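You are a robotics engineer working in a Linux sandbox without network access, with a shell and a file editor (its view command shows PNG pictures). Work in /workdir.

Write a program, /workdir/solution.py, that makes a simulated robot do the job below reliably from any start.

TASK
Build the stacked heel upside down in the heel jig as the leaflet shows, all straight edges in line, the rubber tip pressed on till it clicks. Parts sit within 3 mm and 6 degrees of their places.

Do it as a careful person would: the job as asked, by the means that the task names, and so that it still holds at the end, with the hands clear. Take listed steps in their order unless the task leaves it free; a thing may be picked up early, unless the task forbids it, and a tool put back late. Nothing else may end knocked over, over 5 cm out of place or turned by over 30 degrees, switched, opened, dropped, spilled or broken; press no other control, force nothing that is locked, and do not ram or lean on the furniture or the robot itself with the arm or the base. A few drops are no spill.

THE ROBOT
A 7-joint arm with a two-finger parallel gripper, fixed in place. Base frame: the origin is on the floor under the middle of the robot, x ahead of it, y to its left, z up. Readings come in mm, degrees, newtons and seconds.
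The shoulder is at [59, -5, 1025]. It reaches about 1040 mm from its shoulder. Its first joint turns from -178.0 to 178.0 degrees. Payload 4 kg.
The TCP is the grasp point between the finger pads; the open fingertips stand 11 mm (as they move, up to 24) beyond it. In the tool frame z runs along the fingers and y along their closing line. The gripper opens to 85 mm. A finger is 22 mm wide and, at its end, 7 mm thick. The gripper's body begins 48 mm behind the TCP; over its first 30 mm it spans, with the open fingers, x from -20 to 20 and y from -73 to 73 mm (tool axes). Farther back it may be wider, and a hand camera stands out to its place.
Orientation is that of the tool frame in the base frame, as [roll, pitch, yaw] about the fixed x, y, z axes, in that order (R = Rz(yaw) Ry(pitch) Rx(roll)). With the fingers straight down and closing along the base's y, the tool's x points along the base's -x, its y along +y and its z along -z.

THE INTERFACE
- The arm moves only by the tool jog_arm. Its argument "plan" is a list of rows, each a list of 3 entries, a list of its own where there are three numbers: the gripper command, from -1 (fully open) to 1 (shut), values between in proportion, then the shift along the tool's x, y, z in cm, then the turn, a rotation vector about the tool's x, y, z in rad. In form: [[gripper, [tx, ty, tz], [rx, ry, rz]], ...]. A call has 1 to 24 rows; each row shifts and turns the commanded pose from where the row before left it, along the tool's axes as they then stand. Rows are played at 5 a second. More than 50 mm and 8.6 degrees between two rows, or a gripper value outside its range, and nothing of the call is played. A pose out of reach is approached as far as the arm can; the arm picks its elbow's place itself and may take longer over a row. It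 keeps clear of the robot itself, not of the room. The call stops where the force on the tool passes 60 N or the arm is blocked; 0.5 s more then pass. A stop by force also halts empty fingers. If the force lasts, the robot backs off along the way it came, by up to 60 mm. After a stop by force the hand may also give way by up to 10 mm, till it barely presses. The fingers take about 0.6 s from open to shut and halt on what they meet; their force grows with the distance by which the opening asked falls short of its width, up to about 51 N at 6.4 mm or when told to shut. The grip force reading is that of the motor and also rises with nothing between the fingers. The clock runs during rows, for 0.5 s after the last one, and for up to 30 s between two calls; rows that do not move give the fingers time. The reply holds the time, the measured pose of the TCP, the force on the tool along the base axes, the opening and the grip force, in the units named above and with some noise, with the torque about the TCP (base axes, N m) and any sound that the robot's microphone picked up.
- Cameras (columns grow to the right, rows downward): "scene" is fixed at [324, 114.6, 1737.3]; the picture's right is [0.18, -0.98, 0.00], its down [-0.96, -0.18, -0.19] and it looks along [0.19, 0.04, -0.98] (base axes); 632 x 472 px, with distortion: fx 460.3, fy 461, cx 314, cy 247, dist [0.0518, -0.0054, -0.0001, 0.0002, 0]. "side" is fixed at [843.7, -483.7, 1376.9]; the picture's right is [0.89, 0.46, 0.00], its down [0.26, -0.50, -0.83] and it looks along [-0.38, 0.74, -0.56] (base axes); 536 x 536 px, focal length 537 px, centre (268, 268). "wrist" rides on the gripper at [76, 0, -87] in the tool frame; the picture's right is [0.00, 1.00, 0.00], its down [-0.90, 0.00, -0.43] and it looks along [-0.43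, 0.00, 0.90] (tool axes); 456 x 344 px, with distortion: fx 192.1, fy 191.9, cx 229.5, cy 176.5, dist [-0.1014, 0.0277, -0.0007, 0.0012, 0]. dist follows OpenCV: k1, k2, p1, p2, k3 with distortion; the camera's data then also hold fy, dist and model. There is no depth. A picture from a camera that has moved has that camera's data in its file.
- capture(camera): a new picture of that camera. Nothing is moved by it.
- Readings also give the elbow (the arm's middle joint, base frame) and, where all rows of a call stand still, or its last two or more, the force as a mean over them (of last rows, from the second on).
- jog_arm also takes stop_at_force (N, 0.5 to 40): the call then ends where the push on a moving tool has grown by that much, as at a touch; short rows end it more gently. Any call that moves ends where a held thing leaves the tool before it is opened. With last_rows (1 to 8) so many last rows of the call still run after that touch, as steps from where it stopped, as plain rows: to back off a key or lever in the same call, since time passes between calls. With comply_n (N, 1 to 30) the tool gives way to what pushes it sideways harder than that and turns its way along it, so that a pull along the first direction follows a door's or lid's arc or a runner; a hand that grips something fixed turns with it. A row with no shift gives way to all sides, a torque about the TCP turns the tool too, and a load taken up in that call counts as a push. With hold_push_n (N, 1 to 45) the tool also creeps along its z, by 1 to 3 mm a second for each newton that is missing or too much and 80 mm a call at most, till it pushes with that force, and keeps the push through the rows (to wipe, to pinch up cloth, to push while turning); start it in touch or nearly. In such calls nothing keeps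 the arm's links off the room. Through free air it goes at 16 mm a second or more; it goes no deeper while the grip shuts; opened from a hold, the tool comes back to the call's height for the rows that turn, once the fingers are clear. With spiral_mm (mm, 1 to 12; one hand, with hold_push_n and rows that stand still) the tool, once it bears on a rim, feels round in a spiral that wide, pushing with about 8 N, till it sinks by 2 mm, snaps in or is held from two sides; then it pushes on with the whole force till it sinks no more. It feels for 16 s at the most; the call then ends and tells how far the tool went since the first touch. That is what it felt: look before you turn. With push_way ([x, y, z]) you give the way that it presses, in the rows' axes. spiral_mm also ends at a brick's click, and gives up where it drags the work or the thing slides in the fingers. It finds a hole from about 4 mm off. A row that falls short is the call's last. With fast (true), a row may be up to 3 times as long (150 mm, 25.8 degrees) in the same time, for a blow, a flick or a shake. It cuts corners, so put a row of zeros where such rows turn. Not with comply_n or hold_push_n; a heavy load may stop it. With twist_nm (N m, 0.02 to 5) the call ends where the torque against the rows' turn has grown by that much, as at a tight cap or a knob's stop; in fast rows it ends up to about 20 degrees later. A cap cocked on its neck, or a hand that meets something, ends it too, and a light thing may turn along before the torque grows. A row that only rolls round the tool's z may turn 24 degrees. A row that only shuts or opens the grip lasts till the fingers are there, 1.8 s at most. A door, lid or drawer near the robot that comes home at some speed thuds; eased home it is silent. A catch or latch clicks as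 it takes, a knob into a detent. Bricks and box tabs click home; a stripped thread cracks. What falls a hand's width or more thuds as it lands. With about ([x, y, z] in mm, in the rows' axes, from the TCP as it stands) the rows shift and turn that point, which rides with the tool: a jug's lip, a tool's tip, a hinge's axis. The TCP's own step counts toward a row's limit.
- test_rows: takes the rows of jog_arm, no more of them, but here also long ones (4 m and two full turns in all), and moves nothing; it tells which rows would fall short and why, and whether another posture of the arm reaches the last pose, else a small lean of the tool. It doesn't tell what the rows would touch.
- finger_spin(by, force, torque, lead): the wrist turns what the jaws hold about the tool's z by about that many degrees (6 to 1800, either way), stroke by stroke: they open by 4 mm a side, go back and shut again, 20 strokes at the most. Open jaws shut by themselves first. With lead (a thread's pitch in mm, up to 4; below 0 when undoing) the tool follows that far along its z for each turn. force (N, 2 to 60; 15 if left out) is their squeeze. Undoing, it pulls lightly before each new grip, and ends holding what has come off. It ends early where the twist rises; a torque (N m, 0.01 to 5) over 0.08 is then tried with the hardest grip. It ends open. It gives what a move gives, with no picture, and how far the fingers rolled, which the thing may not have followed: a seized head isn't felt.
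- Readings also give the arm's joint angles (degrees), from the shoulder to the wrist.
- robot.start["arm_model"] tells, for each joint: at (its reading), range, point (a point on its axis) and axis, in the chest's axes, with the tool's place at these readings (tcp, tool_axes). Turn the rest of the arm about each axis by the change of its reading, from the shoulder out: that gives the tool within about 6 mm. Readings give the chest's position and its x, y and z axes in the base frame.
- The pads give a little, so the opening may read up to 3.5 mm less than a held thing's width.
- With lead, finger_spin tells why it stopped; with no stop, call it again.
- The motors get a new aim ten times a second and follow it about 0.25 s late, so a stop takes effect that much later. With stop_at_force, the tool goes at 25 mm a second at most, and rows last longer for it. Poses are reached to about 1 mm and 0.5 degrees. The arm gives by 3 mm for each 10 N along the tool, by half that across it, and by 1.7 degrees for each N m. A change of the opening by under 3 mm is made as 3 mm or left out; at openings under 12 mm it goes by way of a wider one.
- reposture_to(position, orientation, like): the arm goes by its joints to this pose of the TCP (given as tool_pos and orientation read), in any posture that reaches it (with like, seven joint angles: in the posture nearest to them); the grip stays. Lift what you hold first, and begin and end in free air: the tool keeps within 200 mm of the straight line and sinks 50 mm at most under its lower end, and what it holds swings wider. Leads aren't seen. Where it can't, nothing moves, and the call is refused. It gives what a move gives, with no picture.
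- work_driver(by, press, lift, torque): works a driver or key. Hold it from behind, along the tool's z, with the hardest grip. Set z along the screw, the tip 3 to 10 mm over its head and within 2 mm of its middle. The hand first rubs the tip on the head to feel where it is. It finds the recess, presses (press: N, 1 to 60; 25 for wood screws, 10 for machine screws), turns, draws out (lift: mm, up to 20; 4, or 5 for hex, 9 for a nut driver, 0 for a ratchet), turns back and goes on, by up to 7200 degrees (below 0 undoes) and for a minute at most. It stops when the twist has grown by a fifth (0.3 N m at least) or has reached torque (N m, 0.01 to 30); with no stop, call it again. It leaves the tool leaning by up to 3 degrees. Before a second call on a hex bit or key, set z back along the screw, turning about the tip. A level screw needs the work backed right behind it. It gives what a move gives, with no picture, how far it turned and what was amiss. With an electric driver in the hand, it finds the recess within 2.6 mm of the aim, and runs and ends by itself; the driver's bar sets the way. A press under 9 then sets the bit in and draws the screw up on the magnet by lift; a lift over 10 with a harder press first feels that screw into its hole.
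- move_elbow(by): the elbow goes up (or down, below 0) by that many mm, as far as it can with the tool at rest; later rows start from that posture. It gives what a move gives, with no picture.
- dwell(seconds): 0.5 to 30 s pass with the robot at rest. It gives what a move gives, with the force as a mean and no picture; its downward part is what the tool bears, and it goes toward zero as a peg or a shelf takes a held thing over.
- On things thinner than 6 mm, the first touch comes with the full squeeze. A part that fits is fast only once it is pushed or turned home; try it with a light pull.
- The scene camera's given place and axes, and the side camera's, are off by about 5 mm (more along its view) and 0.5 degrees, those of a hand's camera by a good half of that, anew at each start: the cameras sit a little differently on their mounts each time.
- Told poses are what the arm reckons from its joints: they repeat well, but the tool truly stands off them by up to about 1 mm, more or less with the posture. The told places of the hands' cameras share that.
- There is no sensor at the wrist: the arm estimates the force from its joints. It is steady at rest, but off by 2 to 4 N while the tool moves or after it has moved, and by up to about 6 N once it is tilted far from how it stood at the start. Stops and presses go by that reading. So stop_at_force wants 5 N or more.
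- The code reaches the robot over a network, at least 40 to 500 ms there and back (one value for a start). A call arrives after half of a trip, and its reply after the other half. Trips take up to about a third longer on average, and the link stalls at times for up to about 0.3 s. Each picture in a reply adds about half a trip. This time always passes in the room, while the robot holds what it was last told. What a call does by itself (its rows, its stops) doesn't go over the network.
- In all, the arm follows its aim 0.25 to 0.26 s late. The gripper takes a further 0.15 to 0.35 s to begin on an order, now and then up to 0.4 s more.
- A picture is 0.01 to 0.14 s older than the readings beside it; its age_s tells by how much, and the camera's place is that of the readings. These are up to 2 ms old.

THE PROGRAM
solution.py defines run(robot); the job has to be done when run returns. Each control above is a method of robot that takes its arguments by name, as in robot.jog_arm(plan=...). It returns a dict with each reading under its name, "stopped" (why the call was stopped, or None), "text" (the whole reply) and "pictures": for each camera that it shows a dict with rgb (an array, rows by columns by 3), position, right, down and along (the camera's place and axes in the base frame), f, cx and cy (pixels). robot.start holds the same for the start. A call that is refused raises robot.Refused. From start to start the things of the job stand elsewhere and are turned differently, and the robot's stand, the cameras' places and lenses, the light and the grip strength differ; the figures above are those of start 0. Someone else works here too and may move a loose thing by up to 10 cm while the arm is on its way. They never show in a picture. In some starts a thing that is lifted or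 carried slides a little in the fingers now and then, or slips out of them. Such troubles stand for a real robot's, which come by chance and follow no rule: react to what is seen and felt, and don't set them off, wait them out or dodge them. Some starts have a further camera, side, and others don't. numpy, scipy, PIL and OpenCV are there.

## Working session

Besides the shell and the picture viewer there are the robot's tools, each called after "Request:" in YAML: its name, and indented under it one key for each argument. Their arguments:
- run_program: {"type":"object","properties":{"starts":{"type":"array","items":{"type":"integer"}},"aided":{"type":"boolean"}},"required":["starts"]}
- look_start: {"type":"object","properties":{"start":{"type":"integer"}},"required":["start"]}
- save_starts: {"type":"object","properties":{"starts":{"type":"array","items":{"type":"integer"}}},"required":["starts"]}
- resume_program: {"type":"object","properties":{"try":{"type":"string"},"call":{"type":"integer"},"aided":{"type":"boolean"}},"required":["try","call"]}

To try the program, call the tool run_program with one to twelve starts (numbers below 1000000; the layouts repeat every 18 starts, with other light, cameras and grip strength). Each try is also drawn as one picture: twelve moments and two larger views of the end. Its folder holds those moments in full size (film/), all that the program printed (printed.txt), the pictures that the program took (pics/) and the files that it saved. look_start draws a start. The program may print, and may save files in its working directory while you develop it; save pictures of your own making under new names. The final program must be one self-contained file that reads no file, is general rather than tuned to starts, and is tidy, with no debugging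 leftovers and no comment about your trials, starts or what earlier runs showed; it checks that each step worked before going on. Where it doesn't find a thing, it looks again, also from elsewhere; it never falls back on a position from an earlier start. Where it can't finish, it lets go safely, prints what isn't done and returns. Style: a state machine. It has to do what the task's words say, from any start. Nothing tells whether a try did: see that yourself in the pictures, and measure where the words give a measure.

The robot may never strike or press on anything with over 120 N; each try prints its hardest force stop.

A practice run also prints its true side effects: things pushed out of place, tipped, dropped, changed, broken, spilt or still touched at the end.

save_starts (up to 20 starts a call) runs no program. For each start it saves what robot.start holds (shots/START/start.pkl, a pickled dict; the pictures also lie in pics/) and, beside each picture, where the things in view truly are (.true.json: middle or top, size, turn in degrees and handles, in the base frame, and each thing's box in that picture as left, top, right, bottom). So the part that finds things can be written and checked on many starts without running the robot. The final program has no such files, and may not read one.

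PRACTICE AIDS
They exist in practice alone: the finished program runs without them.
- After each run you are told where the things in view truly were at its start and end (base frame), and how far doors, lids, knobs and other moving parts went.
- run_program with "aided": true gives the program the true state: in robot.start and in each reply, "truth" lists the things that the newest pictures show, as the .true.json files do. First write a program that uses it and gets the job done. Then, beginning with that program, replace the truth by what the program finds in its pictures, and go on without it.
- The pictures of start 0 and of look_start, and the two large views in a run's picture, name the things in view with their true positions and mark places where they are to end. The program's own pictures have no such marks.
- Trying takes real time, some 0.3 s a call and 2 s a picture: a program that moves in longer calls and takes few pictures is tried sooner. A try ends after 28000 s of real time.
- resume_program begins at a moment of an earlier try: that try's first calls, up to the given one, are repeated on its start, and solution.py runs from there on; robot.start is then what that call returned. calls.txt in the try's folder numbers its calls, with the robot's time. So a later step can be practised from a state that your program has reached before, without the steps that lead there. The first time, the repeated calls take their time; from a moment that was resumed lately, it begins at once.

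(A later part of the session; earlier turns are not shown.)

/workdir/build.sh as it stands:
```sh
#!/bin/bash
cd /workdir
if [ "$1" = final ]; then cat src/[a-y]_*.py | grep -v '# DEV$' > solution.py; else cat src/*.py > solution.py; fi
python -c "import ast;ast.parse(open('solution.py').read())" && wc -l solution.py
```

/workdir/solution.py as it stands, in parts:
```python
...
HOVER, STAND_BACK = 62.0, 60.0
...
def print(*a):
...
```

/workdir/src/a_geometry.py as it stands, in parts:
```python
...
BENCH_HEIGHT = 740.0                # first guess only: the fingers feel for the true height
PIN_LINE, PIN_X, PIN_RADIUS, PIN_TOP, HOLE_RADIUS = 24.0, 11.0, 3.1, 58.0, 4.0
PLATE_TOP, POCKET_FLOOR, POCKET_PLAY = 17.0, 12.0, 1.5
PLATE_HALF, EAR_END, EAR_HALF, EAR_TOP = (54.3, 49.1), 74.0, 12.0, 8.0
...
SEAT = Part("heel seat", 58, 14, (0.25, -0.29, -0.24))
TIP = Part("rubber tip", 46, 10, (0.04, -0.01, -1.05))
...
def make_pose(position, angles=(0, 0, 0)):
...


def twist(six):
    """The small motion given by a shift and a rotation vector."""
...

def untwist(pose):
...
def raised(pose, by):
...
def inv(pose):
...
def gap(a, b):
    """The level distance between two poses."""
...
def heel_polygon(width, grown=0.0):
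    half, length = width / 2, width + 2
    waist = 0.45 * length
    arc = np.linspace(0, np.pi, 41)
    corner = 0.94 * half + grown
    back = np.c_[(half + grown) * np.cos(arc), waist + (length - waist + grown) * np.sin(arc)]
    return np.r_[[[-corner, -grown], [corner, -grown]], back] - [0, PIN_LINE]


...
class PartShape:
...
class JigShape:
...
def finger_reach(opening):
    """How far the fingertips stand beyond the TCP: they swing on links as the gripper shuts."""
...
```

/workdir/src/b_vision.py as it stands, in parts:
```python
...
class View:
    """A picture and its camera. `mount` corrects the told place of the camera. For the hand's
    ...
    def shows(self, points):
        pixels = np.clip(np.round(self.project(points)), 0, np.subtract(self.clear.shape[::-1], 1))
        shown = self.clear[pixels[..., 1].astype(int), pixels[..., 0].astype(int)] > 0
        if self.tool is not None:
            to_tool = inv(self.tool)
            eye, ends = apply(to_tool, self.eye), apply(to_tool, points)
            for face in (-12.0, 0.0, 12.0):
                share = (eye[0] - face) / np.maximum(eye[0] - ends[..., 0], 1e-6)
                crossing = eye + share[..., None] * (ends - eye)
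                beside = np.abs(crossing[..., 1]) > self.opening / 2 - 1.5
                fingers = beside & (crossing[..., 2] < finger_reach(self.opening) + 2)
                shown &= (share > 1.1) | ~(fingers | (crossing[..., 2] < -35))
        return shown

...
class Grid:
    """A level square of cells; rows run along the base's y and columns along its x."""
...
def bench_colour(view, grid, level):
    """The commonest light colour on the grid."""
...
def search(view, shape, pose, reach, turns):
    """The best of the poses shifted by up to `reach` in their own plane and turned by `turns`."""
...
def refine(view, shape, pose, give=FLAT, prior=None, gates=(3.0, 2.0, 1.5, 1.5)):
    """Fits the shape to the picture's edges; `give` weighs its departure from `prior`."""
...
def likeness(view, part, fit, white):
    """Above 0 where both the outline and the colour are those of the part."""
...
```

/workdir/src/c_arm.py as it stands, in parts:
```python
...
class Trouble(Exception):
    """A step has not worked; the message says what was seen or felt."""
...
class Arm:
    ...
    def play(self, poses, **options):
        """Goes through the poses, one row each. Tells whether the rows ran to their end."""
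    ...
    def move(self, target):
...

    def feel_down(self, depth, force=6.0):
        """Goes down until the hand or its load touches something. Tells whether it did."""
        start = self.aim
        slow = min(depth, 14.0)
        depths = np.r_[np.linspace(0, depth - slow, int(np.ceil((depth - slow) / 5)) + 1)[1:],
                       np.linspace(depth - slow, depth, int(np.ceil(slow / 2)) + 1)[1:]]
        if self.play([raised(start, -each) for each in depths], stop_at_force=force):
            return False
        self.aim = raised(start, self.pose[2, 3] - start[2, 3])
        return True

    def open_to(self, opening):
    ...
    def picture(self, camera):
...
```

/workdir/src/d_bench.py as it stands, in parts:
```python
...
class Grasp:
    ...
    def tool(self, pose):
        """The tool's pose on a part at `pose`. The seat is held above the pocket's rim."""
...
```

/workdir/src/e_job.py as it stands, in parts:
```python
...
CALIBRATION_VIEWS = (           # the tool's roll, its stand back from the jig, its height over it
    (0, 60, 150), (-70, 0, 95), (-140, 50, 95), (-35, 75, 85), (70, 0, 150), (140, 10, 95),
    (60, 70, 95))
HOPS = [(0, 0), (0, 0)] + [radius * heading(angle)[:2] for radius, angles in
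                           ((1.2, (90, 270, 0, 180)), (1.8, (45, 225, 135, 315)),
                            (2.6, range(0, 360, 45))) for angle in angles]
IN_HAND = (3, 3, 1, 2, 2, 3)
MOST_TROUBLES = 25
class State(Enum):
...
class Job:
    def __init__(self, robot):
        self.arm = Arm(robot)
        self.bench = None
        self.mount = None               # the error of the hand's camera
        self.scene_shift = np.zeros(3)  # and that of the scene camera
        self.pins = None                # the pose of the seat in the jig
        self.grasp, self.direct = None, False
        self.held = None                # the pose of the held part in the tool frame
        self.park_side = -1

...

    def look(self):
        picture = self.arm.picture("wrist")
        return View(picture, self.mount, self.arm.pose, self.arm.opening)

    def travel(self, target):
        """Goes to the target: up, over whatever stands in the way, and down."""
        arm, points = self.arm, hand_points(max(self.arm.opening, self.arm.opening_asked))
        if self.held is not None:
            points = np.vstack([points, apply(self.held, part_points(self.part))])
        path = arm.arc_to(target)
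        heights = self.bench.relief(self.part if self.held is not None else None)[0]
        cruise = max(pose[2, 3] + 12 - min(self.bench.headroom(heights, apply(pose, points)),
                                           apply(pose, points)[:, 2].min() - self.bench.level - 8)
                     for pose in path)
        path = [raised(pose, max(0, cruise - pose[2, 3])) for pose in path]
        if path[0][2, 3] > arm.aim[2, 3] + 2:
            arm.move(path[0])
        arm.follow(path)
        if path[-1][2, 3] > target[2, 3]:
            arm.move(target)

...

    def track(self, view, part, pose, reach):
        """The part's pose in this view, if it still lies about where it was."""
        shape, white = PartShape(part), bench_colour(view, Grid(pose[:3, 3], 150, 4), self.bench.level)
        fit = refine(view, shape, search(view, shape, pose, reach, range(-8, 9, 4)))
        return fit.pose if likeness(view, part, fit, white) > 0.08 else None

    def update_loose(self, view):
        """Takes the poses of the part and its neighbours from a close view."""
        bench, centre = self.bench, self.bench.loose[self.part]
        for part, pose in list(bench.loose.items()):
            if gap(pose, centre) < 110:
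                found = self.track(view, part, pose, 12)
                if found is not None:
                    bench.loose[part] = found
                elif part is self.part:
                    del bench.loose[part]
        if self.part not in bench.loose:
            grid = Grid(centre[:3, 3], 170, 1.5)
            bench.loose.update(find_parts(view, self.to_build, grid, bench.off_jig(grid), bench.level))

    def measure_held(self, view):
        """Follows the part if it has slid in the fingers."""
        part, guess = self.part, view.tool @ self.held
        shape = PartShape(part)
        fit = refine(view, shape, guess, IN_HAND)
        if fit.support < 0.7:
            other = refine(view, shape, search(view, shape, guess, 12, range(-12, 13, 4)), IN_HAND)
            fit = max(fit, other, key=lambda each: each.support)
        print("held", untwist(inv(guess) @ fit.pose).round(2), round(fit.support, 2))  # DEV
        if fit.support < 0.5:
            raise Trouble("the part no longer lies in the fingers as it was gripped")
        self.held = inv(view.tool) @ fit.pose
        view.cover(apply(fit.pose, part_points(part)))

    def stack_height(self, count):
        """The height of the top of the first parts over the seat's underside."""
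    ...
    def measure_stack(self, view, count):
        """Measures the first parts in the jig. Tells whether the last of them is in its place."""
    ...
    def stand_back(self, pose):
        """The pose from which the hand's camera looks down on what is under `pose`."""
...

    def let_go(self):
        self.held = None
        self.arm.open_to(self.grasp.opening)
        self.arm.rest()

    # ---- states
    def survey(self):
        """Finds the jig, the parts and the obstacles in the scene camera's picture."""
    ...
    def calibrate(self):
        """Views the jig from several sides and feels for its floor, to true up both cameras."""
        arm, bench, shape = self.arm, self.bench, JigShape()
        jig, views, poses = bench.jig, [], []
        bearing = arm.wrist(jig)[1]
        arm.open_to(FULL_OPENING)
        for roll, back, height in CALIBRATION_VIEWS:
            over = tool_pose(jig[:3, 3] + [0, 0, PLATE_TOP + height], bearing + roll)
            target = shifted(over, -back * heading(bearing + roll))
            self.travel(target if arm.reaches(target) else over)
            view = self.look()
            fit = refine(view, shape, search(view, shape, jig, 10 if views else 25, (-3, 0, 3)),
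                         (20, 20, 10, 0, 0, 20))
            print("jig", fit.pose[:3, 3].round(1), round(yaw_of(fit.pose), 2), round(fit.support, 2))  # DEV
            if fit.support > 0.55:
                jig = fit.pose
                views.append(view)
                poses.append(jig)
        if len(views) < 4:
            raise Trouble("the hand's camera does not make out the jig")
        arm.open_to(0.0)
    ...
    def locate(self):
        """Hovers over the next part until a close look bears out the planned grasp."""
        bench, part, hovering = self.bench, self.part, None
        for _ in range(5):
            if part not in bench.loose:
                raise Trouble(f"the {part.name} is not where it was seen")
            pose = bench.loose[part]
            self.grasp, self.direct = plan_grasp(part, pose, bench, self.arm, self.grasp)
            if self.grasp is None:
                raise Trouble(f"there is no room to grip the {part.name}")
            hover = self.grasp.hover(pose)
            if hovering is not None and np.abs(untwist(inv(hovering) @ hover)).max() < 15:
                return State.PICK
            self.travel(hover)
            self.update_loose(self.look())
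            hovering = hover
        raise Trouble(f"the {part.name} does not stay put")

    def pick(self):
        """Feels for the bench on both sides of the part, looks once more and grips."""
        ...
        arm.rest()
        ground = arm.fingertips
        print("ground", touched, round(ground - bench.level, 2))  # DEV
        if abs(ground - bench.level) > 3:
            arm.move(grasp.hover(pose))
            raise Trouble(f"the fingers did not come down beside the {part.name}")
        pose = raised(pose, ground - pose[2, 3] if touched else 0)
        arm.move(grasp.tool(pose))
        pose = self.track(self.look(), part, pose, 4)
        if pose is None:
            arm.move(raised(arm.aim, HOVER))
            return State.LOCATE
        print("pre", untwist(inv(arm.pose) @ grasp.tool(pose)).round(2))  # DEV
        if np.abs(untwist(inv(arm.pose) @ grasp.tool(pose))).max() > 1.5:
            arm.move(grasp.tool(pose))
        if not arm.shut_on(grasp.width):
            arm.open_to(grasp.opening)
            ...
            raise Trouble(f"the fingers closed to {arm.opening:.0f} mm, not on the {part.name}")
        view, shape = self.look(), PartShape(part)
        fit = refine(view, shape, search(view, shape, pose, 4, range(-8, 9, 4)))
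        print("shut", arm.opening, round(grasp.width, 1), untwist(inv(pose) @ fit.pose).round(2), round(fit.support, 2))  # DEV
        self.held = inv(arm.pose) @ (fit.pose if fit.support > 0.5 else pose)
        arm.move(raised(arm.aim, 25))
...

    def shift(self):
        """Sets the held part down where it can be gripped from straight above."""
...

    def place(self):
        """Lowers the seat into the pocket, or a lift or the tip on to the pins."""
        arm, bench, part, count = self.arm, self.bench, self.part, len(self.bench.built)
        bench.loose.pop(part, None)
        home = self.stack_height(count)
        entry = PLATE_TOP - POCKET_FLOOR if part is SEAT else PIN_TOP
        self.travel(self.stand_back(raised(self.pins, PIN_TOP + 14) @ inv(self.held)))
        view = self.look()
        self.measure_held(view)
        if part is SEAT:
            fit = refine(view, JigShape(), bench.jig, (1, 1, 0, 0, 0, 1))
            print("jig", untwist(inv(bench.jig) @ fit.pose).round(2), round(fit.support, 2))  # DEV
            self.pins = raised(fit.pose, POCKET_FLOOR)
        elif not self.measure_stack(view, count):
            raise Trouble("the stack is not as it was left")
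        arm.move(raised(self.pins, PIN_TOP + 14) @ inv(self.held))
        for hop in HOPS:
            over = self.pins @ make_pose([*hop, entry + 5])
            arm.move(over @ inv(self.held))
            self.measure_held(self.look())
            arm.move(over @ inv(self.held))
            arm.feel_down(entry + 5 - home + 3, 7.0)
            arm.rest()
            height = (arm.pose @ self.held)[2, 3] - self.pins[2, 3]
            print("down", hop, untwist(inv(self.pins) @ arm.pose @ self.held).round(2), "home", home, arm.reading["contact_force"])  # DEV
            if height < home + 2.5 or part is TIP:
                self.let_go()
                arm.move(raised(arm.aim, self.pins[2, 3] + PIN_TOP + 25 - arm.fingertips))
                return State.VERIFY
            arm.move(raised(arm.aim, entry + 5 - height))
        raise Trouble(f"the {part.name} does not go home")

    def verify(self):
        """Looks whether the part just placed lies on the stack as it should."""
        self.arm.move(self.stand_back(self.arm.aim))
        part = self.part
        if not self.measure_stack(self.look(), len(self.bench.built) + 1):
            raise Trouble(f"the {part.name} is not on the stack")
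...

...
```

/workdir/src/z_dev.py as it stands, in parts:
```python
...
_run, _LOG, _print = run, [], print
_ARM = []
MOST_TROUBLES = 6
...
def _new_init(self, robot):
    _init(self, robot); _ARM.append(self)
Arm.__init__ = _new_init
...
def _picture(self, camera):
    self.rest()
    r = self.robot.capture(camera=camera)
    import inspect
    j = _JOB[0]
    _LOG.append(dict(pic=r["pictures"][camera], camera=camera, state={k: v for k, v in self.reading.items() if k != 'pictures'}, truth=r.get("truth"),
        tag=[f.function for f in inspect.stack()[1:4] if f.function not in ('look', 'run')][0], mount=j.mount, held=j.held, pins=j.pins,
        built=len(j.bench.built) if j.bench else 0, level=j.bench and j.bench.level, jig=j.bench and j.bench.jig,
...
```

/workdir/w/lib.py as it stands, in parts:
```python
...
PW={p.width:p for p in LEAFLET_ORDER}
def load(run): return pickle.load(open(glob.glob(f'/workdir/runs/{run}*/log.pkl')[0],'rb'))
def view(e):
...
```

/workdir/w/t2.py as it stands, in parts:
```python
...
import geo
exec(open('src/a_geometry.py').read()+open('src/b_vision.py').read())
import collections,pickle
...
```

```bash
cd /workdir; python - <<'E'
def sub(f,*pairs):
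    s=open(f).read()
    for a,b in zip(pairs[::2],pairs[1::2]):
        assert s.count(a)==1,(f,a,s.count(a)); s=s.replace(a,b)
    open(f,'w').write(s)
open('w/ed.py','w').write('''def sub(f,*pairs):
    f='/workdir/src/'+f; s=open(f).read()
    for a,b in zip(pairs[::2],pairs[1::2]):
        assert s.count(a)==1,(f,a,s.count(a)); s=s.replace(a,b)
    open(f,'w').write(s)
def cut(f,a,b,new):
    f='/workdir/src/'+f; s=open(f).read(); assert s.count(a)==1,(a,s.count(a)); i=s.index(a); j=s.index(b,i+1) if b else len(s)
    open(f,'w').write(s[:i]+new+s[j:])
''')
exec(open('w/ed.py').read())
sub('a_geometry.py','''PIN_LINE, PIN_X, PIN_RADIUS, PIN_TOP, HOLE_RADIUS = 24.0, 11.0, 3.1, 58.0, 4.0
PLATE_TOP, POCKET_FLOOR, POCKET_PLAY = 17.0, 12.0, 1.5''','''PIN_LINE, WAIST = 24.0, 26.0        # from the straight edge to the holes and to the widest place
PIN_X, PIN_RADIUS, PIN_TOP, HOLE_RADIUS = 11.0, 3.1, 58.0, 4.25
PLATE_TOP, POCKET_FLOOR, POCKET_PLAY = 17.0, 12.0, 1.9''',
"    waist = 0.45 * length\n","","waist + (length - waist + grown)","WAIST + (length - WAIST + grown)")
sub('b_vision.py','''                beside = np.abs(crossing[..., 1]) > self.opening / 2 - 1.5
                fingers = beside & (crossing[..., 2] < finger_reach(self.opening) + 2)
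                shown &= (share > 1.1) | ~(fingers | (crossing[..., 2] < -35))''','''                aside, ahead = np.abs(crossing[..., 1]) - self.opening / 2, crossing[..., 2]
                fingers = (aside > -1.5) & (ahead < finger_reach(self.opening) + 2)
                links = (aside > -8) & (ahead < -30)
                shown &= (share > 1.1) | ~(fingers | links | (ahead < -46))''')
cut('c_arm.py','    def feel_down','        if self.play([raised','''    def feel_down(self, depth, pace=1.5, force=6.0):
        """Goes down until the hand or its load touches something. Tells whether it did."""
        start, slow = self.aim, min(depth, 8.0)
        depths = np.r_[np.linspace(0, depth - slow, int(np.ceil((depth - slow) / 4)) + 1)[1:],
                       np.linspace(depth - slow, depth, int(np.ceil(slow / pace)) + 1)[1:]]
''')
cut('e_job.py','    def track(','    def update_loose','''    def track(self, view, part, pose, reach):
        """The fit of the part near the pose at which it was last known."""
        shape = PartShape(part)
        return refine(view, shape, search(view, shape, pose, reach, range(-8, 9, 4)))

''')
sub('e_job.py','''        for part, pose in list(bench.loose.items()):
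            if gap(pose, centre) < 110:
                found = self.track(view, part, pose, 12)
                if found is not None:
                    bench.loose[part] = found
''','''        white = bench_colour(view, Grid(centre[:3, 3], 150, 4), bench.level)
        for part, pose in list(bench.loose.items()):
            if gap(pose, centre) < 110:
                fit = self.track(view, part, pose, 12)
                if likeness(view, part, fit, white) > 0.08:
                    bench.loose[part] = fit.pose
''','''        pose = self.track(self.look(), part, pose, 4)
        if pose is None:
            arm.move(raised(arm.aim, HOVER))
            return State.LOCATE
''','''        fit = self.track(self.look(), part, pose, 4)
        if fit.support < 0.55:
            arm.move(raised(arm.aim, HOVER))
            raise Trouble(f"the {part.name} is no longer between the fingers")
        pose = fit.pose
''','''        view, shape = self.look(), PartShape(part)
        fit = refine(view, shape, search(view, shape, pose, 4, range(-8, 9, 4)))
''','''        fit = self.track(self.look(), part, pose, 4)
''','''            self.travel(hover)
            self.update_loose''','''            self.arm.open_to(self.grasp.opening)
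            self.travel(hover)
            self.update_loose''')
cut('e_job.py','        fit = refine(view, shape, guess, IN_HAND)','        if fit.support < 0.5:','''        fit = refine(view, shape, guess, LEVEL_SLIDE)
        free = refine(view, shape, guess, ANY_SLIDE)
        if free.support < 0.7:
            other = refine(view, shape, search(view, shape, guess, 12, range(-12, 13, 4)), ANY_SLIDE)
            free = max(free, other, key=lambda each: each.support)
        slide = untwist(inv(guess) @ free.pose)
        print("held", untwist(inv(guess) @ fit.pose).round(2)[[0, 1, 5]], round(fit.support, 2), "free", slide, round(free.support, 2))  # DEV
        if (abs(slide[2]) > 1.5 or np.hypot(*slide[3:5]) > 2) and free.support > fit.support:
            fit = free
''')
sub('e_job.py','IN_HAND = (3, 3, 1, 2, 2, 3)','LEVEL_SLIDE, ANY_SLIDE = (3, 3, 0, 0, 0, 3), (3, 3, 1.5, 2, 2, 3)')
E
./build.sh; cat >> solution.py <<'E'
def _run(robot):
    job=Job(robot); job.survey(); job.calibrate(); b=job.bench; arm=job.arm
    for k in range(2):
        while job.locate() is not State.PICK: pass
        if job.pick() is State.SHIFT: job.shift(); job.locate(); job.pick()
        part=job.part; b.loose.pop(part); entry=5 if k==0 else 58
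        job.travel(job.stand_back(raised(job.pins, PIN_TOP + 14) @ inv(job.held)))
        v=job.look(); job.measure_held(v)
        if k==0:
            fit = refine(v, JigShape(), b.jig, (1, 1, 0, 0, 0, 1)); job.pins = raised(fit.pose, POCKET_FLOOR); print(untwist(inv(b.jig)@fit.pose))
        else: job.measure_stack(v,1)
        arm.move(raised(job.pins, PIN_TOP + 14) @ inv(job.held))
        for hop in [(0,0)]+[(s*r*a,s*r*(1-a)) for r in ((.8,1.6,2.4) if k==0 else (.5,1,1.5)) for a in (0,1) for s in (1,-1)]+[(0,0)]:
            over = job.pins @ make_pose([*hop, entry + 3]); arm.move(over @ inv(job.held)); job.measure_held(job.look()); arm.move(over @ inv(job.held))
            t=arm.feel_down(6,1.0,5.0); print('HOP',hop,'touch' if t else 'in',untwist(inv(job.pins) @ arm.pose @ job.held)); 
            if hop!=(0,0) or 1: arm.move(raised(arm.aim,3 if t else 6))
            if k==1 and not t:
                arm.move(raised(job.pins, PIN_TOP + 14) @ inv(job.held)); arm.move(job.stand_back(arm.aim)); v=job.look(); job.measure_held(v); job.measure_stack(v,1); arm.move(raised(job.pins, PIN_TOP + 14) @ inv(job.held))
        arm.feel_down(entry+6-job.stack_height(k)); print(untwist(inv(job.pins) @ arm.pose @ job.held)); job.measure_held(job.look()); job.let_go(); arm.move(raised(arm.aim, job.pins[2, 3] + PIN_TOP + 25 - arm.fingertips)); job.verify()
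E
```

```text
1310 solution.py
```

Request:
run_program:
  starts: [14]
  aided: true

```text
start 14: the program crashed; ended at 92 s after 46 calls; force stops 0; side effects: none; picture: runs/011_start14/film.png
truly, at the start (base frame, mm): heel seat middle [400.0, 365.0, 769.0], turned 103.0 degrees; heel lift middle [610.0, 101.0, 744.0], turned -79.0 degrees; heel lift middle [578.0, 323.0, 744.0], turned 179.0 degrees; heel lift middle [418.0, 191.0, 744.0], turned -44.0 degrees; heel lift middle [323.0, 289.0, 744.0], turned 45.0 degrees; heel lift middle [647.0, 224.0, 744.0], turned 81.0 degrees; rubber heel tip middle [510.0, 24.0, 745.0], turned 129.0 degrees; leaflet middle [667.0, 481.0, 873.0], turned -39.0 degrees; letter s type middle [247.0, 488.0, 752.0], turned -40.0 degrees; letter r type middle [290.0, 530.0, 752.0], turned 131.0 degrees; letter t type middle [205.0, 446.0, 752.0], turned -35.0 degrees; thumb nut middle [304.0, 601.0, 747.0], turned -135.0 degrees; letter u type middle [205.0, 530.0, 752.0], turned -130.0 degrees; letter e type middle [247.0, 573.0, 752.0], turned 45.0 degrees; letter a type middle [163.0, 488.0, 752.0], turned 135.0 degrees
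truly, at the end (base frame, mm): heel seat middle [412.0, 344.0, 769.0], turned 76.0 degrees; heel lift middle [610.0, 101.0, 744.0], turned -79.0 degrees; heel lift middle [578.0, 323.0, 744.0], turned 179.0 degrees; heel lift middle [418.0, 191.0, 744.0], turned -44.0 degrees; heel lift middle [323.0, 289.0, 744.0], turned 45.0 degrees; heel lift middle [647.0, 224.0, 744.0], turned 81.0 degrees; rubber heel tip middle [510.0, 24.0, 745.0], turned 129.0 degrees; letter s type middle [247.0, 488.0, 752.0], turned -40.0 degrees; letter r type middle [290.0, 530.0, 752.0], turned 131.0 degrees; letter t type middle [205.0, 446.0, 752.0], turned -35.0 degrees; leaflet middle [667.0, 481.0, 873.0], turned -39.0 degrees; letter u type middle [205.0, 530.0, 752.0], turned -130.0 degrees; thumb nut middle [304.0, 601.0, 747.0], turned -135.0 degrees; letter e type middle [247.0, 573.0, 752.0], turned 45.0 degrees; letter a type middle [163.0, 488.0, 752.0], turned 135.0 degrees
[21 p1] jig [509.7 258.2 741.7] -44.87 0.97
[26 p2] jig [511.8 255.2 741.6] -44.77 0.94
[31 p3] jig [510.3 252.4 741.8] -44.87 0.96
[37 p4] jig [511.5 256.7 741.9] -44.92 0.94
[43 p5] jig [506.5 256.6 740.7] -45.12 0.89
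[48 p6] jig [507.1 253.5 740.4] -44.86 0.94
[53 p7] jig [507.3 257.1 742. ] -44.86 0.97
[62 p7] mount [ 0.72 -0.07  2.62 -0.28  0.32  0.17] [509.14 255.06 739.54] -44.91
[72 p8] grasp 90 0 12 True
[78 p8] ground True 0.29
[81 p9] pre [ 0.01  0.21  0.08 -0.2  -0.3  -0.23]
[86 p10] shut 58.0 58.0 [ 0.09 -0.2   0.    0.    0.    0.07] 0.74
[89 p10]    ! {'stopped in row 7': 'the held thing left the tool; the commanded pose is now the measured one'} [431.0, 317.5, 810.1] 3.1 [39.5, 40.1, -1.1, 96.3, 0.5, 43.5, 104.6]
Traceback (most recent call last):
  File "solution.py", line 1308, in run
    _run(robot)
    ~~~~^^^^^^^
  File "solution.py", line 1317, in _run
    job.travel(job.stand_back(raised(job.pins, PIN_TOP + 14) @ inv(job.held)))
    ~~~~~~~~~~^^^^^^^^^^^^^^^^^^^^^^^^^^^^^^^^^^^^^^^^^^^^^^^^^^^^^^^^^^^^^^^^
  File "solution.py", line 976, in travel
    arm.follow(path)
    ~~~~~~~~~~^^^^^^
  File "solution.py", line 673, in follow
    if not self.play(path) or np.linalg.norm(self.pose[:3, 3] - self.aim[:3, 3]) > 8:
           ~~~~~~~~~^^^^^^
  File "solution.py", line 657, in play
    self.take(self.robot.jog_arm(plan=rows, **options))
    ~~~~~~~~~^^^^^^^^^^^^^^^^^^^^^^^^^^^^^^^^^^^^^^^^^^
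  File "solution.py", line 1288, in _new_take
    _take(self, reply)
    ~~~~~^^^^^^^^^^^^^
  File "solution.py", line 647, in take
    raise Trouble("the part slipped out of the fingers")
<run_path>.Trouble: the part slipped out of the fingers
```

```bash
cd /workdir; grep -v "\] jig \[" runs/011_start14/printed.txt | cut -d']' -f2- | cut -c1-130
```

```text
 mount [ 0.72 -0.07  2.62 -0.28  0.32  0.17] [509.14 255.06 739.54] -44.91
 grasp 90 0 12 True
 ground True 0.29
 pre [ 0.01  0.21  0.08 -0.2  -0.3  -0.23]
 shut 58.0 58.0 [ 0.09 -0.2   0.    0.    0.    0.07] 0.74
    ! {'stopped in row 7': 'the held thing left the tool; the commanded pose is now the measured one'} [431.0, 317.5, 810.1] 3.1 [
Traceback (most recent call last):
(Robot())
  File "solution.py", line 1308, in run
    _run(robot)
    ~~~~^^^^^^^
  File "solution.py", line 1317, in _run
    job.travel(job.stand_back(raised(job.pins, PIN_TOP + 14) @ inv(job.held)))
    ~~~~~~~~~~^^^^^^^^^^^^^^^^^^^^^^^^^^^^^^^^^^^^^^^^^^^^^^^^^^^^^^^^^^^^^^^^
  File "solution.py", line 976, in travel
    arm.follow(path)
    ~~~~~~~~~~^^^^^^
  File "solution.py", line 673, in follow
 - self.aim[:3, 3]) > 8:
           ~~~~~~~~~^^^^^^
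  File "solution.py", line 657, in play
    self.take(self.robot.jog_arm(plan=rows, **options))
    ~~~~~~~~~^^^^^^^^^^^^^^^^^^^^^^^^^^^^^^^^^^^^^^^^^^
  File "solution.py", line 1288, in _new_take
    _take(self, reply)
    ~~~~~^^^^^^^^^^^^^
  File "solution.py", line 647, in take
    raise Trouble("the part slipped out of the fingers")
<run_path>.Trouble: the part slipped out of the fingers
```

```bash
cd /workdir; python - <<'E'
s=open('solution.py').read()
i=s.rindex('def _run(robot):'); t=s[i:]
t=t.replace('''    for k in range(2):
''','''    while len(b.built)<2:
      try: _one(job,b,arm,len(b.built))
      except Trouble as e:
        print('TROUBLE',e); job.held=None; arm.open_to(85); job.survey()
        if arm.reading['time']>600: return
def _one(job,b,arm,k):
    if 1:
''')
open('w/exp1.py','w').write(t); open('solution.py','w').write(s[:i]+t)
E
```

```text
(no output)
```

Request:
run_program:
  starts: [14]
  aided: true

```text
start 14: the program ran to its end; ended at 401 s after 291 calls; force stops 0; side effects: none; picture: runs/012_start14/film.png
truly, at the start (base frame, mm): heel seat middle [400.0, 365.0, 769.0], turned 103.0 degrees; heel lift middle [610.0, 101.0, 744.0], turned -79.0 degrees; heel lift middle [578.0, 323.0, 744.0], turned 179.0 degrees; heel lift middle [418.0, 191.0, 744.0], turned -44.0 degrees; heel lift middle [323.0, 289.0, 744.0], turned 45.0 degrees; heel lift middle [647.0, 224.0, 744.0], turned 81.0 degrees; rubber heel tip middle [510.0, 24.0, 745.0], turned 129.0 degrees; leaflet middle [667.0, 481.0, 873.0], turned -39.0 degrees; letter s type middle [247.0, 488.0, 752.0], turned -40.0 degrees; letter r type middle [290.0, 530.0, 752.0], turned 131.0 degrees; letter t type middle [205.0, 446.0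, 752.0], turned -35.0 degrees; thumb nut middle [304.0, 601.0, 747.0], turned -135.0 degrees; letter u type middle [205.0, 530.0, 752.0], turned -130.0 degrees; letter e type middle [247.0, 573.0, 752.0], turned 45.0 degrees; letter a type middle [163.0, 488.0, 752.0], turned 135.0 degrees
truly, at the end (base frame, mm): heel seat middle [514.0, 259.0, 781.0], turned -43.0 degrees; heel lift middle [514.0, 259.0, 770.0], turned -43.0 degrees; heel lift middle [578.0, 323.0, 744.0], turned 179.0 degrees; heel lift middle [418.0, 191.0, 744.0], turned -44.0 degrees; heel lift middle [323.0, 289.0, 744.0], turned 45.0 degrees; heel lift middle [647.0, 224.0, 744.0], turned 81.0 degrees; rubber heel tip middle [510.0, 24.0, 745.0], turned 129.0 degrees; leaflet middle [667.0, 481.0, 873.0], turned -39.0 degrees; letter t type middle [205.0, 446.0, 752.0], turned -35.0 degrees; letter s type middle [247.0, 488.0, 752.0], turned -40.0 degrees; letter r type middle [290.0, 530.0, 752.0], turned 131.0 degrees; letter a type middle [163.0, 488.0, 752.0], turned 135.0 degrees; letter u type middle [205.0, 530.0, 752.0], turned -130.0 degrees; thumb nut middle [304.0, 601.0, 747.0], turned -135.0 degrees; letter e type middle [247.0, 573.0, 752.0], turned 45.0 degrees
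.17 54.53 -0.1   0.    0.07]
[302 p40] held [-0.06 -0.1   0.04] 0.81 free [ 0.17 -0.95 -1.07  0.01 -0.14 -0.19] 0.89
[302 p40] top [-0.04 -0.2   0.    0.    0.    0.78] 0.8
[302 p40] pins [0.06 0.11 0.   0.   0.   0.44] 0.63
[306 p41] held [ 0.34 -0.01 -0.41] 0.88 free [ 0.41 -0.7  -0.97 -0.14 -0.1  -0.31] 0.9
[310 p41] HOP (0, 1) touch [ 0.3   1.06 58.22 -0.    0.3   0.17]
[313 p42] held [-0.4   0.06  0.32] 0.69 free [-0.11 -0.97 -1.22 -0.27 -0.05  0.16] 0.85
[317 p42] HOP (0, -1) touch [ 0.01 -1.28 59.02 -0.   -0.4  -0.01]
[321 p43] held [ 0.06 -0.2  -0.  ] 0.85 free [ 0.23 -1.06 -1.1  -0.45 -0.08 -0.11] 0.9
[325 p43] HOP (1, 0) touch [ 0.54  0.01 57.72  0.1   0.3  -0.01]
[328 p44] held [-0.09 -0.2  -0.06] 0.85 free [ 0.1  -1.03 -1.04 -0.28 -0.06 -0.15] 0.9
[332 p44] HOP (-1, 0) in [-0.84  0.03 54.63 -0.3   0.   -0.07]
[337 p45] held [ 0.42  0.19 -0.09] 0.9 free [ 0.46 -0.46 -0.88 -0.05 -0.08 -0.15] 0.9
[337 p45] top [-0.26 -0.04  0.    0.    0.   -0.96] 0.81
[337 p45] pins [-0.12 -0.16  0.    0.    0.    0.4 ] 0.59
[341 p46] held [-0.32  0.26  0.08] 0.78 free [-0.14 -0.74 -1.25 -0.28 -0.05  0.02] 0.92
[345 p46] HOP (0.0, 1.5) touch [ 0.04  2.11 58.62 -0.   -0.   -0.01]
[348 p47] held [ 0.22 -0.63  0.  ] 0.84 free [ 0.3  -1.39 -1.03 -0.58  0.02  0.05] 0.89
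[352 p47] HOP (-0.0, -1.5) touch [-0.18 -1.9  58.82 -0.   -0.   -0.01]
[356 p48] held [ 0.08  0.13 -0.18] 0.83 free [ 0.1  -0.56 -0.94 -0.6  -0.02 -0.05] 0.87
[360 p48] HOP (1.5, 0.0) in [ 1.11 -0.13 54.82 -0.   -0.   -0.19]
[365 p49] held [-0.06  0.17  0.11] 0.89 free [-0.05 -0.57 -1.   -0.24 -0.02  0.09] 0.89
[365 p49] top [ 0.06  0.02  0.    0.    0.   -0.21] 0.8
[365 p49] pins [-0.21  0.07  0.    0.    0.    0.15] 0.52
[369 p50] held [-0.24  0.25  0.28] 0.78 free [-0.02 -0.74 -1.26 -0.55 -0.03  0.05] 0.88
[373 p50] HOP (-1.5, -0.0) touch [-1.08  0.54 58.52  0.1  -0.    0.25]
[376 p51] held [-0.1  -0.38  0.04] 0.86 free [ 0.05 -1.21 -1.1  -0.49 -0.04 -0.14] 0.91
[380 p51] HOP (0, 0) in [-0.03 -0.14 55.43 -0.2   0.3  -0.21]
[385 p52] held [ 0.02  0.23 -0.1 ] 0.9 free [ 0.16 -0.56 -1.04 -0.24 -0.15 -0.22] 0.91
[385 p52] top [ 0.26 -0.07  0.    0.    0.   -0.1 ] 0.78
[385 p52] pins [0.24 0.28 0.   0.   0.   0.05] 0.41
[392 p52] [-0.11  0.68 22.62 -0.1  -0.1   0.25]
[393 p53] held [ 0.62 -0.09 -0.83] 0.63 free [ 0.65 -0.12 -0.13  0.17  0.36 -1.3 ] 0.68
[400 p54] top [-0.03  0.06  0.    0.    0.   -0.31] 0.93
[400 p54] pins [-0.02  0.04  0.    0.    0.    0.03] 0.89
[400 p54] The brown lift is in place.
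```

```bash
cd /workdir; grep -v "\] jig \[" runs/012_start14/printed.txt | cut -d']' -f2- | cut -c1-130
```

```text
 mount [ 1.03 -0.48  2.6  -0.43  0.23  0.16] [509.06 255.04 739.54] -44.95
 grasp 90 0 12 True
 ground True 0.15
 pre [-0.16  0.59  0.52  0.1  -0.2   0.34]
 shut 58.0 58.0 [-0.09 -0.09  0.    0.    0.    0.03] 0.74
 held [-0.38  0.7  -0.05] 0.7 free [-0.39  0.47 -0.34  0.13  0.01 -0.05] 0.7
 [0.14 0.15 0.   0.   0.   0.02]
 held [-0.12 -0.34 -0.23] 0.75 free [-0.16 -0.45 -0.17 -0.02  0.13 -0.3 ] 0.76
 HOP (0, 0) in [-0.07 -0.53  2.55  0.1   0.1  -0.25]
 held [-0.3   0.07 -0.19] 0.74 free [-0.19 -0.24 -0.67  0.21 -0.1   0.  ] 0.74
 HOP (0.0, 0.8) touch [-0.02  1.32  5.16 -0.3  -0.3   0.06]
 held [ 0.29 -0.08  0.17] 0.72 free [0.28 0.09 0.26 0.09 0.13 0.2 ] 0.74
 HOP (-0.0, -0.8) in [-0.56 -0.8   1.65 -0.    0.1   0.23]
 held [-0.25  0.18  0.19] 0.75 free [-0.25  0.08 -0.23  0.24  0.26  0.03] 0.72
 HOP (0.8, 0.0) touch [ 0.87  0.65  4.45 -0.    0.1  -0.09]
 held [0.09 0.04 0.06] 0.71 free [ 0.07 -0.05 -0.19  0.11  0.23 -0.07] 0.71
 HOP (-0.8, -0.0) in [-0.24 -0.23  1.65 -0.    0.1  -0.03]
 held [-0.2  -0.08 -0.26] 0.77 free [-0.98  1.96  1.5  -0.34  0.97 -0.62] 0.71
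 HOP (0.0, 1.6) touch [ 0.57  1.57  4.75 -0.2  -0.2   0.1 ]
 held [ 0.33 -0.13  0.09] 0.75 free [ 0.31 -0.17 -0.21  0.67  0.2  -0.01] 0.77
 HOP (-0.0, -1.6) touch [ 0.33 -1.67  5.26 -0.2  -0.2   0.2 ]
 held [-0.02  0.04  0.11] 0.73 free [-0.07 -0.15 -0.42  0.15  0.14 -0.14] 0.71
 HOP (1.6, 0.0) touch [ 1.1   0.21  5.15  0.1   0.2  -0.19]
 held [-0.16  0.45 -0.17] 0.7 free [-0.18  0.36 -0.14 -0.06  0.21 -0.32] 0.69
 HOP (-1.6, -0.0) in [-1.43  0.68  4.95  0.   -0.    0.15]
 held [-0.1   0.49  0.1 ] 0.54 free [-0.44  1.    1.22 -0.21  0.49 -0.42] 0.7
 HOP (0.0, 2.4) touch [-0.08  2.41  4.95  0.2   0.2  -0.25]
 held [ 0.41 -0.69  0.06] 0.72 free [ 0.3  -0.9  -0.46  0.27  0.19 -0.16] 0.77
 HOP (-0.0, -2.4) touch [ 0.24 -2.01  4.76 -0.2  -0.2  -0.19]
 held [-0.6  -0.22 -0.3 ] 0.72 free [-0.62 -0.39 -0.34  0.05 -0.1  -0.24] 0.68
 HOP (2.4, 0.0) touch [ 2.48 -0.49  4.95  0.2   0.1   0.01]
 held [0.68 0.02 0.35] 0.69 free [ 0.61 -0.17 -0.34 -0.19  0.28  0.15] 0.72
 HOP (-2.4, -0.0) touch [-2.22 -0.18  5.35 -0.1  -0.2   0.35]
 held [-0.81  0.5  -0.37] 0.74 free [-0.79  0.3  -0.4   0.04  0.01 -0.33] 0.71
 HOP (0, 0) in [-0.32  0.39  1.15  0.2   0.2  -0.02]
 [-0.27 -0.04  0.05  0.2   0.1  -0.02]
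 held [ 0.26 -0.05  0.27] 0.62 free [-0.02  0.27  0.49 -0.16  0.4   0.24] 0.63
 top [-0.06  0.86  0.    0.    0.    0.94] 0.77
 pins [-0.16 -0.06  0.    0.    0.   -0.25] 0.63
 The heel seat is in place.
 grasp 90 0 12 True
 ground True 0.42
 pre [-0.14 -0.38 -0.79  0.1   0.1   0.57]
 shut 56.1 56.0 [0.12 0.   0.   0.   0.   0.31] 0.87
 held [0.09 0.06 0.27] 0.89 free [ 0.19 -0.67 -1.02 -0.02 -0.16  0.17] 0.91
 top [ 0.08 -0.19  0.    0.    0.   -1.74] 0.7
 pins [ 0.15 -0.14  0.    0.    0.    0.22] 0.67
 held [ 0.07  0.91 -0.13] 0.7 free [ 0.12 -0.2  -1.3  -0.31 -0.09 -0.1 ] 0.88
 HOP (0, 0) in [-0.05  0.18 55.22  0.2   0.    0.04]
 held [-0.07 -0.42  0.19] 0.85 free [ 0.11 -1.24 -1.1  -0.09 -0.23  0.05] 0.9
 top [-0.08  0.33  0.    0.    0.    1.15] 0.73
 pins [ 0.05  0.07  0.    0.    0.   -0.14] 0.59
 held [ 0.04 -0.31 -0.18] 0.87 free [ 0.06 -1.15 -1.06 -0.2  -0.06 -0.14] 0.91
 HOP (0.0, 0.5) in [-0.15  0.47 55.02  0.    0.1  -0.26]
 held [0.14 0.08 0.12] 0.88 free [ 0.2  -0.56 -0.9   0.02 -0.06  0.04] 0.91
 top [0.14 0.04 0.   0.   0.   1.85] 0.81
 pins [0.01 0.41 0.   0.   0.   0.01] 0.63
 held [-0.55  0.02  0.15] 0.85 free [-0.35 -0.96 -1.25 -0.28 -0.01 -0.06] 0.93
 HOP (-0.0, -0.5) in [-0.02 -0.86 54.93 -0.1   0.    0.06]
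 held [ 0.52  0.01 -0.21] 0.88 free [ 0.58 -0.65 -0.87 -0.12 -0.09 -0.27] 0.9
 top [ 0.04 -0.45  0.    0.    0.   -0.11] 0.79
 pins [0.24 0.19 0.   0.   0.   0.07] 0.59
 held [-0.51  0.25  0.05] 0.83 free [-0.3  -0.65 -1.13 -0.42 -0.04 -0.03] 0.91
 HOP (0.5, 0.0) touch [ 0.36  0.13 57.53 -0.1   0.   -0.07]
 held [0.27 0.21 0.14] 0.82 free [ 0.5  -0.77 -1.26 -0.42 -0.05 -0.05] 0.89
 HOP (-0.5, -0.0) in [-0.58  0.17 54.53 -0.1   0.    0.07]
 held [-0.06 -0.1   0.04] 0.81 free [ 0.17 -0.95 -1.07  0.01 -0.14 -0.19] 0.89
 top [-0.04 -0.2   0.    0.    0.    0.78] 0.8
 pins [0.06 0.11 0.   0.   0.   0.44] 0.63
 held [ 0.34 -0.01 -0.41] 0.88 free [ 0.41 -0.7  -0.97 -0.14 -0.1  -0.31] 0.9
 HOP (0, 1) touch [ 0.3   1.06 58.22 -0.    0.3   0.17]
 held [-0.4   0.06  0.32] 0.69 free [-0.11 -0.97 -1.22 -0.27 -0.05  0.16] 0.85
 HOP (0, -1) touch [ 0.01 -1.28 59.02 -0.   -0.4  -0.01]
 held [ 0.06 -0.2  -0.  ] 0.85 free [ 0.23 -1.06 -1.1  -0.45 -0.08 -0.11] 0.9
 HOP (1, 0) touch [ 0.54  0.01 57.72  0.1   0.3  -0.01]
 held [-0.09 -0.2  -0.06] 0.85 free [ 0.1  -1.03 -1.04 -0.28 -0.06 -0.15] 0.9
 HOP (-1, 0) in [-0.84  0.03 54.63 -0.3   0.   -0.07]
 held [ 0.42  0.19 -0.09] 0.9 free [ 0.46 -0.46 -0.88 -0.05 -0.08 -0.15] 0.9
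 top [-0.26 -0.04  0.    0.    0.   -0.96] 0.81
 pins [-0.12 -0.16  0.    0.    0.    0.4 ] 0.59
 held [-0.32  0.26  0.08] 0.78 free [-0.14 -0.74 -1.25 -0.28 -0.05  0.02] 0.92
 HOP (0.0, 1.5) touch [ 0.04  2.11 58.62 -0.   -0.   -0.01]
 held [ 0.22 -0.63  0.  ] 0.84 free [ 0.3  -1.39 -1.03 -0.58  0.02  0.05] 0.89
 HOP (-0.0, -1.5) touch [-0.18 -1.9  58.82 -0.   -0.   -0.01]
 held [ 0.08  0.13 -0.18] 0.83 free [ 0.1  -0.56 -0.94 -0.6  -0.02 -0.05] 0.87
 HOP (1.5, 0.0) in [ 1.11 -0.13 54.82 -0.   -0.   -0.19]
 held [-0.06  0.17  0.11] 0.89 free [-0.05 -0.57 -1.   -0.24 -0.02  0.09] 0.89
 top [ 0.06  0.02  0.    0.    0.   -0.21] 0.8
 pins [-0.21  0.07  0.    0.    0.    0.15] 0.52
 held [-0.24  0.25  0.28] 0.78 free [-0.02 -0.74 -1.26 -0.55 -0.03  0.05] 0.88
 HOP (-1.5, -0.0) touch [-1.08  0.54 58.52  0.1  -0.    0.25]
 held [-0.1  -0.38  0.04] 0.86 free [ 0.05 -1.21 -1.1  -0.49 -0.04 -0.14] 0.91
 HOP (0, 0) in [-0.03 -0.14 55.43 -0.2   0.3  -0.21]
 held [ 0.02  0.23 -0.1 ] 0.9 free [ 0.16 -0.56 -1.04 -0.24 -0.15 -0.22] 0.91
 top [ 0.26 -0.07  0.    0.    0.   -0.1 ] 0.78
 pins [0.24 0.28 0.   0.   0.   0.05] 0.41
 [-0.11  0.68 22.62 -0.1  -0.1   0.25]
 held [ 0.62 -0.09 -0.83] 0.63 free [ 0.65 -0.12 -0.13  0.17  0.36 -1.3 ] 0.68
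 top [-0.03  0.06  0.    0.    0.   -0.31] 0.93
 pins [-0.02  0.04  0.    0.    0.    0.03] 0.89
 The brown lift is in place.
```

```bash
cd /workdir; cat > w/x.py <<'E'
exec(open('w/lib.py').read())
L=load('012'); C=[];H=[]
for e in L:
    if e['camera']=='wrist':
        v=view(e); C.append(inv(v.tool)@v.told)
d=np.array([untwist(inv(C[0])@c) for c in C]); print(C[0][:3,3],d.mean(0),d.std(0)); print(d[30:38]); print(L[30]['pic'].keys(), L[30]['pic']['position'],L[30]['pic']['right'])
C0=C[0]@twist(d.mean(0)); sh=PartShape(PW[56]); h=L[33]['held']
for i in range(33,53):
    e=L[i]; v=view(e); tool=v.told@inv(C0); f=refine(v,sh,tool@h,LEVEL_SLIDE); print(i,untwist(inv(h)@inv(tool)@f.pose)[[0,1,5]],round(f.support,2), untwist(inv(v.tool)@tool),e['pic']['age_s'])
E
python w/x.py
```

```text
[ 76.99  -0.49 -86.07] [ 0.42  0.23  0.07  0.06 -0.    0.04] [0.3  0.34 0.2  0.07 0.05 0.04]
[[ 0.45  0.36  0.02  0.02 -0.03  0.06]
 [ 0.34 -0.19  0.02  0.04  0.01  0.03]
 [ 0.36 -0.09 -0.09  0.    0.04  0.05]
 [ 0.42  0.28  0.06  0.02 -0.03  0.03]
 [ 0.56  0.17 -0.07  0.05 -0.03  0.03]
 [ 0.15  0.22  0.36  0.01 -0.02  0.04]
 [ 0.52  0.08 -0.14  0.01 -0.02  0.05]
 [ 0.17 -0.08 -0.   -0.01 -0.02  0.04]]
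dict_keys(['position', 'right', 'down', 'along', 'f', 'cx', 'cy', 'fy', 'dist', 'model', 'age_s', 'rgb']) [682.5 115.7 846. ] [ 0.19 -0.98  0.  ]
33 [-0.2  -0.55  0.33] 0.72 [ 0.28  0.02 -0.09 -0.04 -0.06 -0.01] 0.027
34 [-0.08 -0.52  0.09] 0.81 [-0.1  -0.04 -0.09  0.03 -0.04 -0.  ] 0.024
35 [-0.04 -0.64  0.21] 0.86 [ 0.1   0.11 -0.12  0.03 -0.01 -0.  ] 0.044
36 [-0.04 -0.6   0.14] 0.9 [-0.19 -0.29  0.19  0.02 -0.05  0.  ] 0.024
37 [-0.1  -0.53  0.15] 0.82 [ 0.15  0.07 -0.21  0.02 -0.05  0.01] 0.045
38 [-0.16 -0.52  0.13] 0.82 [ 0.21 -0.28 -0.03  0.01 -0.07  0.01] 0.025
39 [-0.12 -0.57  0.22] 0.87 [ 0.34  0.01  0.08  0.01 -0.06  0.  ] 0.037
40 [-0.16 -0.54  0.27] 0.8 [ 0.3  -0.06  0.01  0.01 -0.04  0.01] 0.027
41 [-0.09 -0.6  -0.04] 0.87 [ 0.42  0.12 -0.09 -0.04  0.01  0.  ] 0.054
42 [-0.19 -0.47  0.16] 0.72 [ 0.16 -0.03  0.09  0.02  0.03  0.  ] 0.035
43 [-0.22 -0.46  0.16] 0.78 [ 0.24 -0.06 -0.16  0.04 -0.04 -0.01] 0.029
44 [-0.19 -0.49  0.14] 0.81 [-0.06 -0.17 -0.05 -0.01 -0.   -0.01] 0.053
45 [ 0.11 -0.52 -0.07] 0.87 [ 0.3   0.06 -0.23  0.05  0.03 -0.04] 0.031
46 [-0.12 -0.54  0.08] 0.84 [ 0.22 -0.05  0.18  0.06  0.01 -0.03] 0.041
47 [-0.06 -0.58  0.15] 0.86 [-0.12  0.04 -0.07 -0.04 -0.02 -0.01] 0.035
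48 [-0.03 -0.55 -0.03] 0.82 [ 0.04  0.04 -0.15 -0.04 -0.01 -0.01] 0.053
49 [-0.03 -0.6   0.18] 0.88 [ 0.2  -0.06 -0.03 -0.03 -0.07 -0.01] 0.053
50 [-0.12 -0.53  0.31] 0.85 [ 0.18 -0.06  0.12 -0.03  0.02 -0.  ] 0.023
51 [-0.15 -0.57  0.37] 0.84 [-0.02 -0.17 -0.02  0.01 -0.01  0.  ] 0.044
52 [-0.14 -0.56  0.27] 0.86 [ 0.23 -0.22 -0.06 -0.04  0.03  0.01] 0.039
```

```bash
cd /workdir; python - <<'E'
exec(open('w/ed.py').read())
cut('e_job.py','    def look(self)','    def travel','''    def look(self):
        """A view of the hand's camera. Its told place is steadier than the reading of the tool."""
        view = View(self.arm.picture("wrist"), self.mount)
        self.camera_places.append(inv(self.arm.pose) @ view.told)
        first, *_ = places = self.camera_places[:len(CALIBRATION_VIEWS)]
        camera = first @ twist(np.mean([untwist(inv(first) @ each) for each in places], 0))
        view.tool, view.opening = view.told @ inv(camera), self.arm.opening
        return view

''')
sub('e_job.py','''        self.mount = None               # the error of the hand's camera
''','''        self.camera_places = []         # of the hand's camera, in the tool frame
        self.mount = None               # the error of the hand's camera
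''','''        fit = self.track(self.look(), part, pose, 4)
        print("shut"''','''        view = self.look()
        fit = self.track(view, part, pose, 4)
        print("shut"''','self.held = inv(arm.pose) @ (fit','self.held = inv(view.tool) @ (fit')
cut('e_job.py','    def place(self)','    def verify','''    def place(self):
        """Lowers the seat into the pocket, or a lift or the tip on to the pins."""
        arm, bench, part, count = self.arm, self.bench, self.part, len(self.bench.built)
        bench.loose.pop(part, None)
        home = self.stack_height(count)
        entry = PLATE_TOP - POCKET_FLOOR if part is SEAT else PIN_TOP
        self.travel(self.stand_back(self.over_jig()))
        for hop in HOPS:
            view = self.look()
            self.measure_held(view)
            if part is SEAT:
                fit = refine(view, JigShape(), bench.jig, (1, 1, 0, 0, 0, 1))
                print("jig", untwist(inv(bench.jig) @ fit.pose).round(2), round(fit.support, 2))  # DEV
                self.pins = raised(fit.pose, POCKET_FLOOR)
            elif not self.measure_stack(view, count):
                raise Trouble("the stack is not as it was left")
            arm.move(self.over_jig())
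            self.line_up(self.pins @ make_pose([*hop, entry + 3.5]))
            touched = arm.feel_down(6.5, pace=1.0, force=5.0)
            v = self.look()  # DEV
            print("entry", hop, touched, untwist(inv(self.pins) @ v.tool @ self.held), arm.reading["contact_force"])  # DEV
            if not touched or part is TIP:
                break
            arm.move(self.over_jig())
            arm.move(self.stand_back(self.over_jig()))
        else:
            raise Trouble(f"the {part.name} does not go in")
        for _ in range(3):
            arm.feel_down(self.held_height() - home + 3, force=9.0)
            print("down", untwist(inv(self.pins) @ arm.pose @ self.held), "home", home, arm.reading["contact_force"])  # DEV
            if self.held_height() < home + 2 or part is TIP:
                break
        self.let_go()
        arm.move(raised(arm.aim, self.pins[2, 3] + PIN_TOP + 25 - arm.fingertips))
        return State.VERIFY

''')
sub('e_job.py','''    def let_go(self):''','''    def over_jig(self):
        """The tool's pose with the held part clear over the pins."""
        return raised(self.pins, PIN_TOP + 14) @ inv(self.held)

    def held_height(self):
        return (self.arm.pose @ self.held)[2, 3] - self.pins[2, 3]

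    def line_up(self, goal):
        """Brings the held part to the goal, as the hand's camera sees it."""
        self.arm.move(goal @ inv(self.held))
        for _ in range(3):
            view = self.look()
            self.measure_held(view)
            error = goal @ inv(view.tool @ self.held)
            off = np.abs(untwist(inv(goal) @ error @ goal)).max()
            print("line", untwist(inv(goal) @ view.tool @ self.held))  # DEV
            if off > 0.2:
                self.arm.move(error @ self.arm.aim)
            if off < 1.2:
                return

    def let_go(self):''')
sub('z_dev.py','''    r = self.robot.capture(camera=camera)
''','''    r = self.robot.capture(camera=camera)
    if self.reading['time'] > 1100: raise SystemExit("too long")
''',"mount=j.mount,","mount=j.mount, aim=self.aim, pure=_PURE[0],","_ARM.append(self)","""_ARM.append(self); _PURE.append(self.aim); jog = robot.jog_arm
    def spy(plan, **k):
        for _, t, r in plan: _PURE[0] = _PURE[0] @ twist(np.r_[np.array(t) * 10, np.degrees(r)])
        return jog(plan=plan, **k)
    robot.jog_arm = spy""","_ARM = []","_ARM = []; _PURE = []")
E
./build.sh
```

```text
1347 solution.py
```

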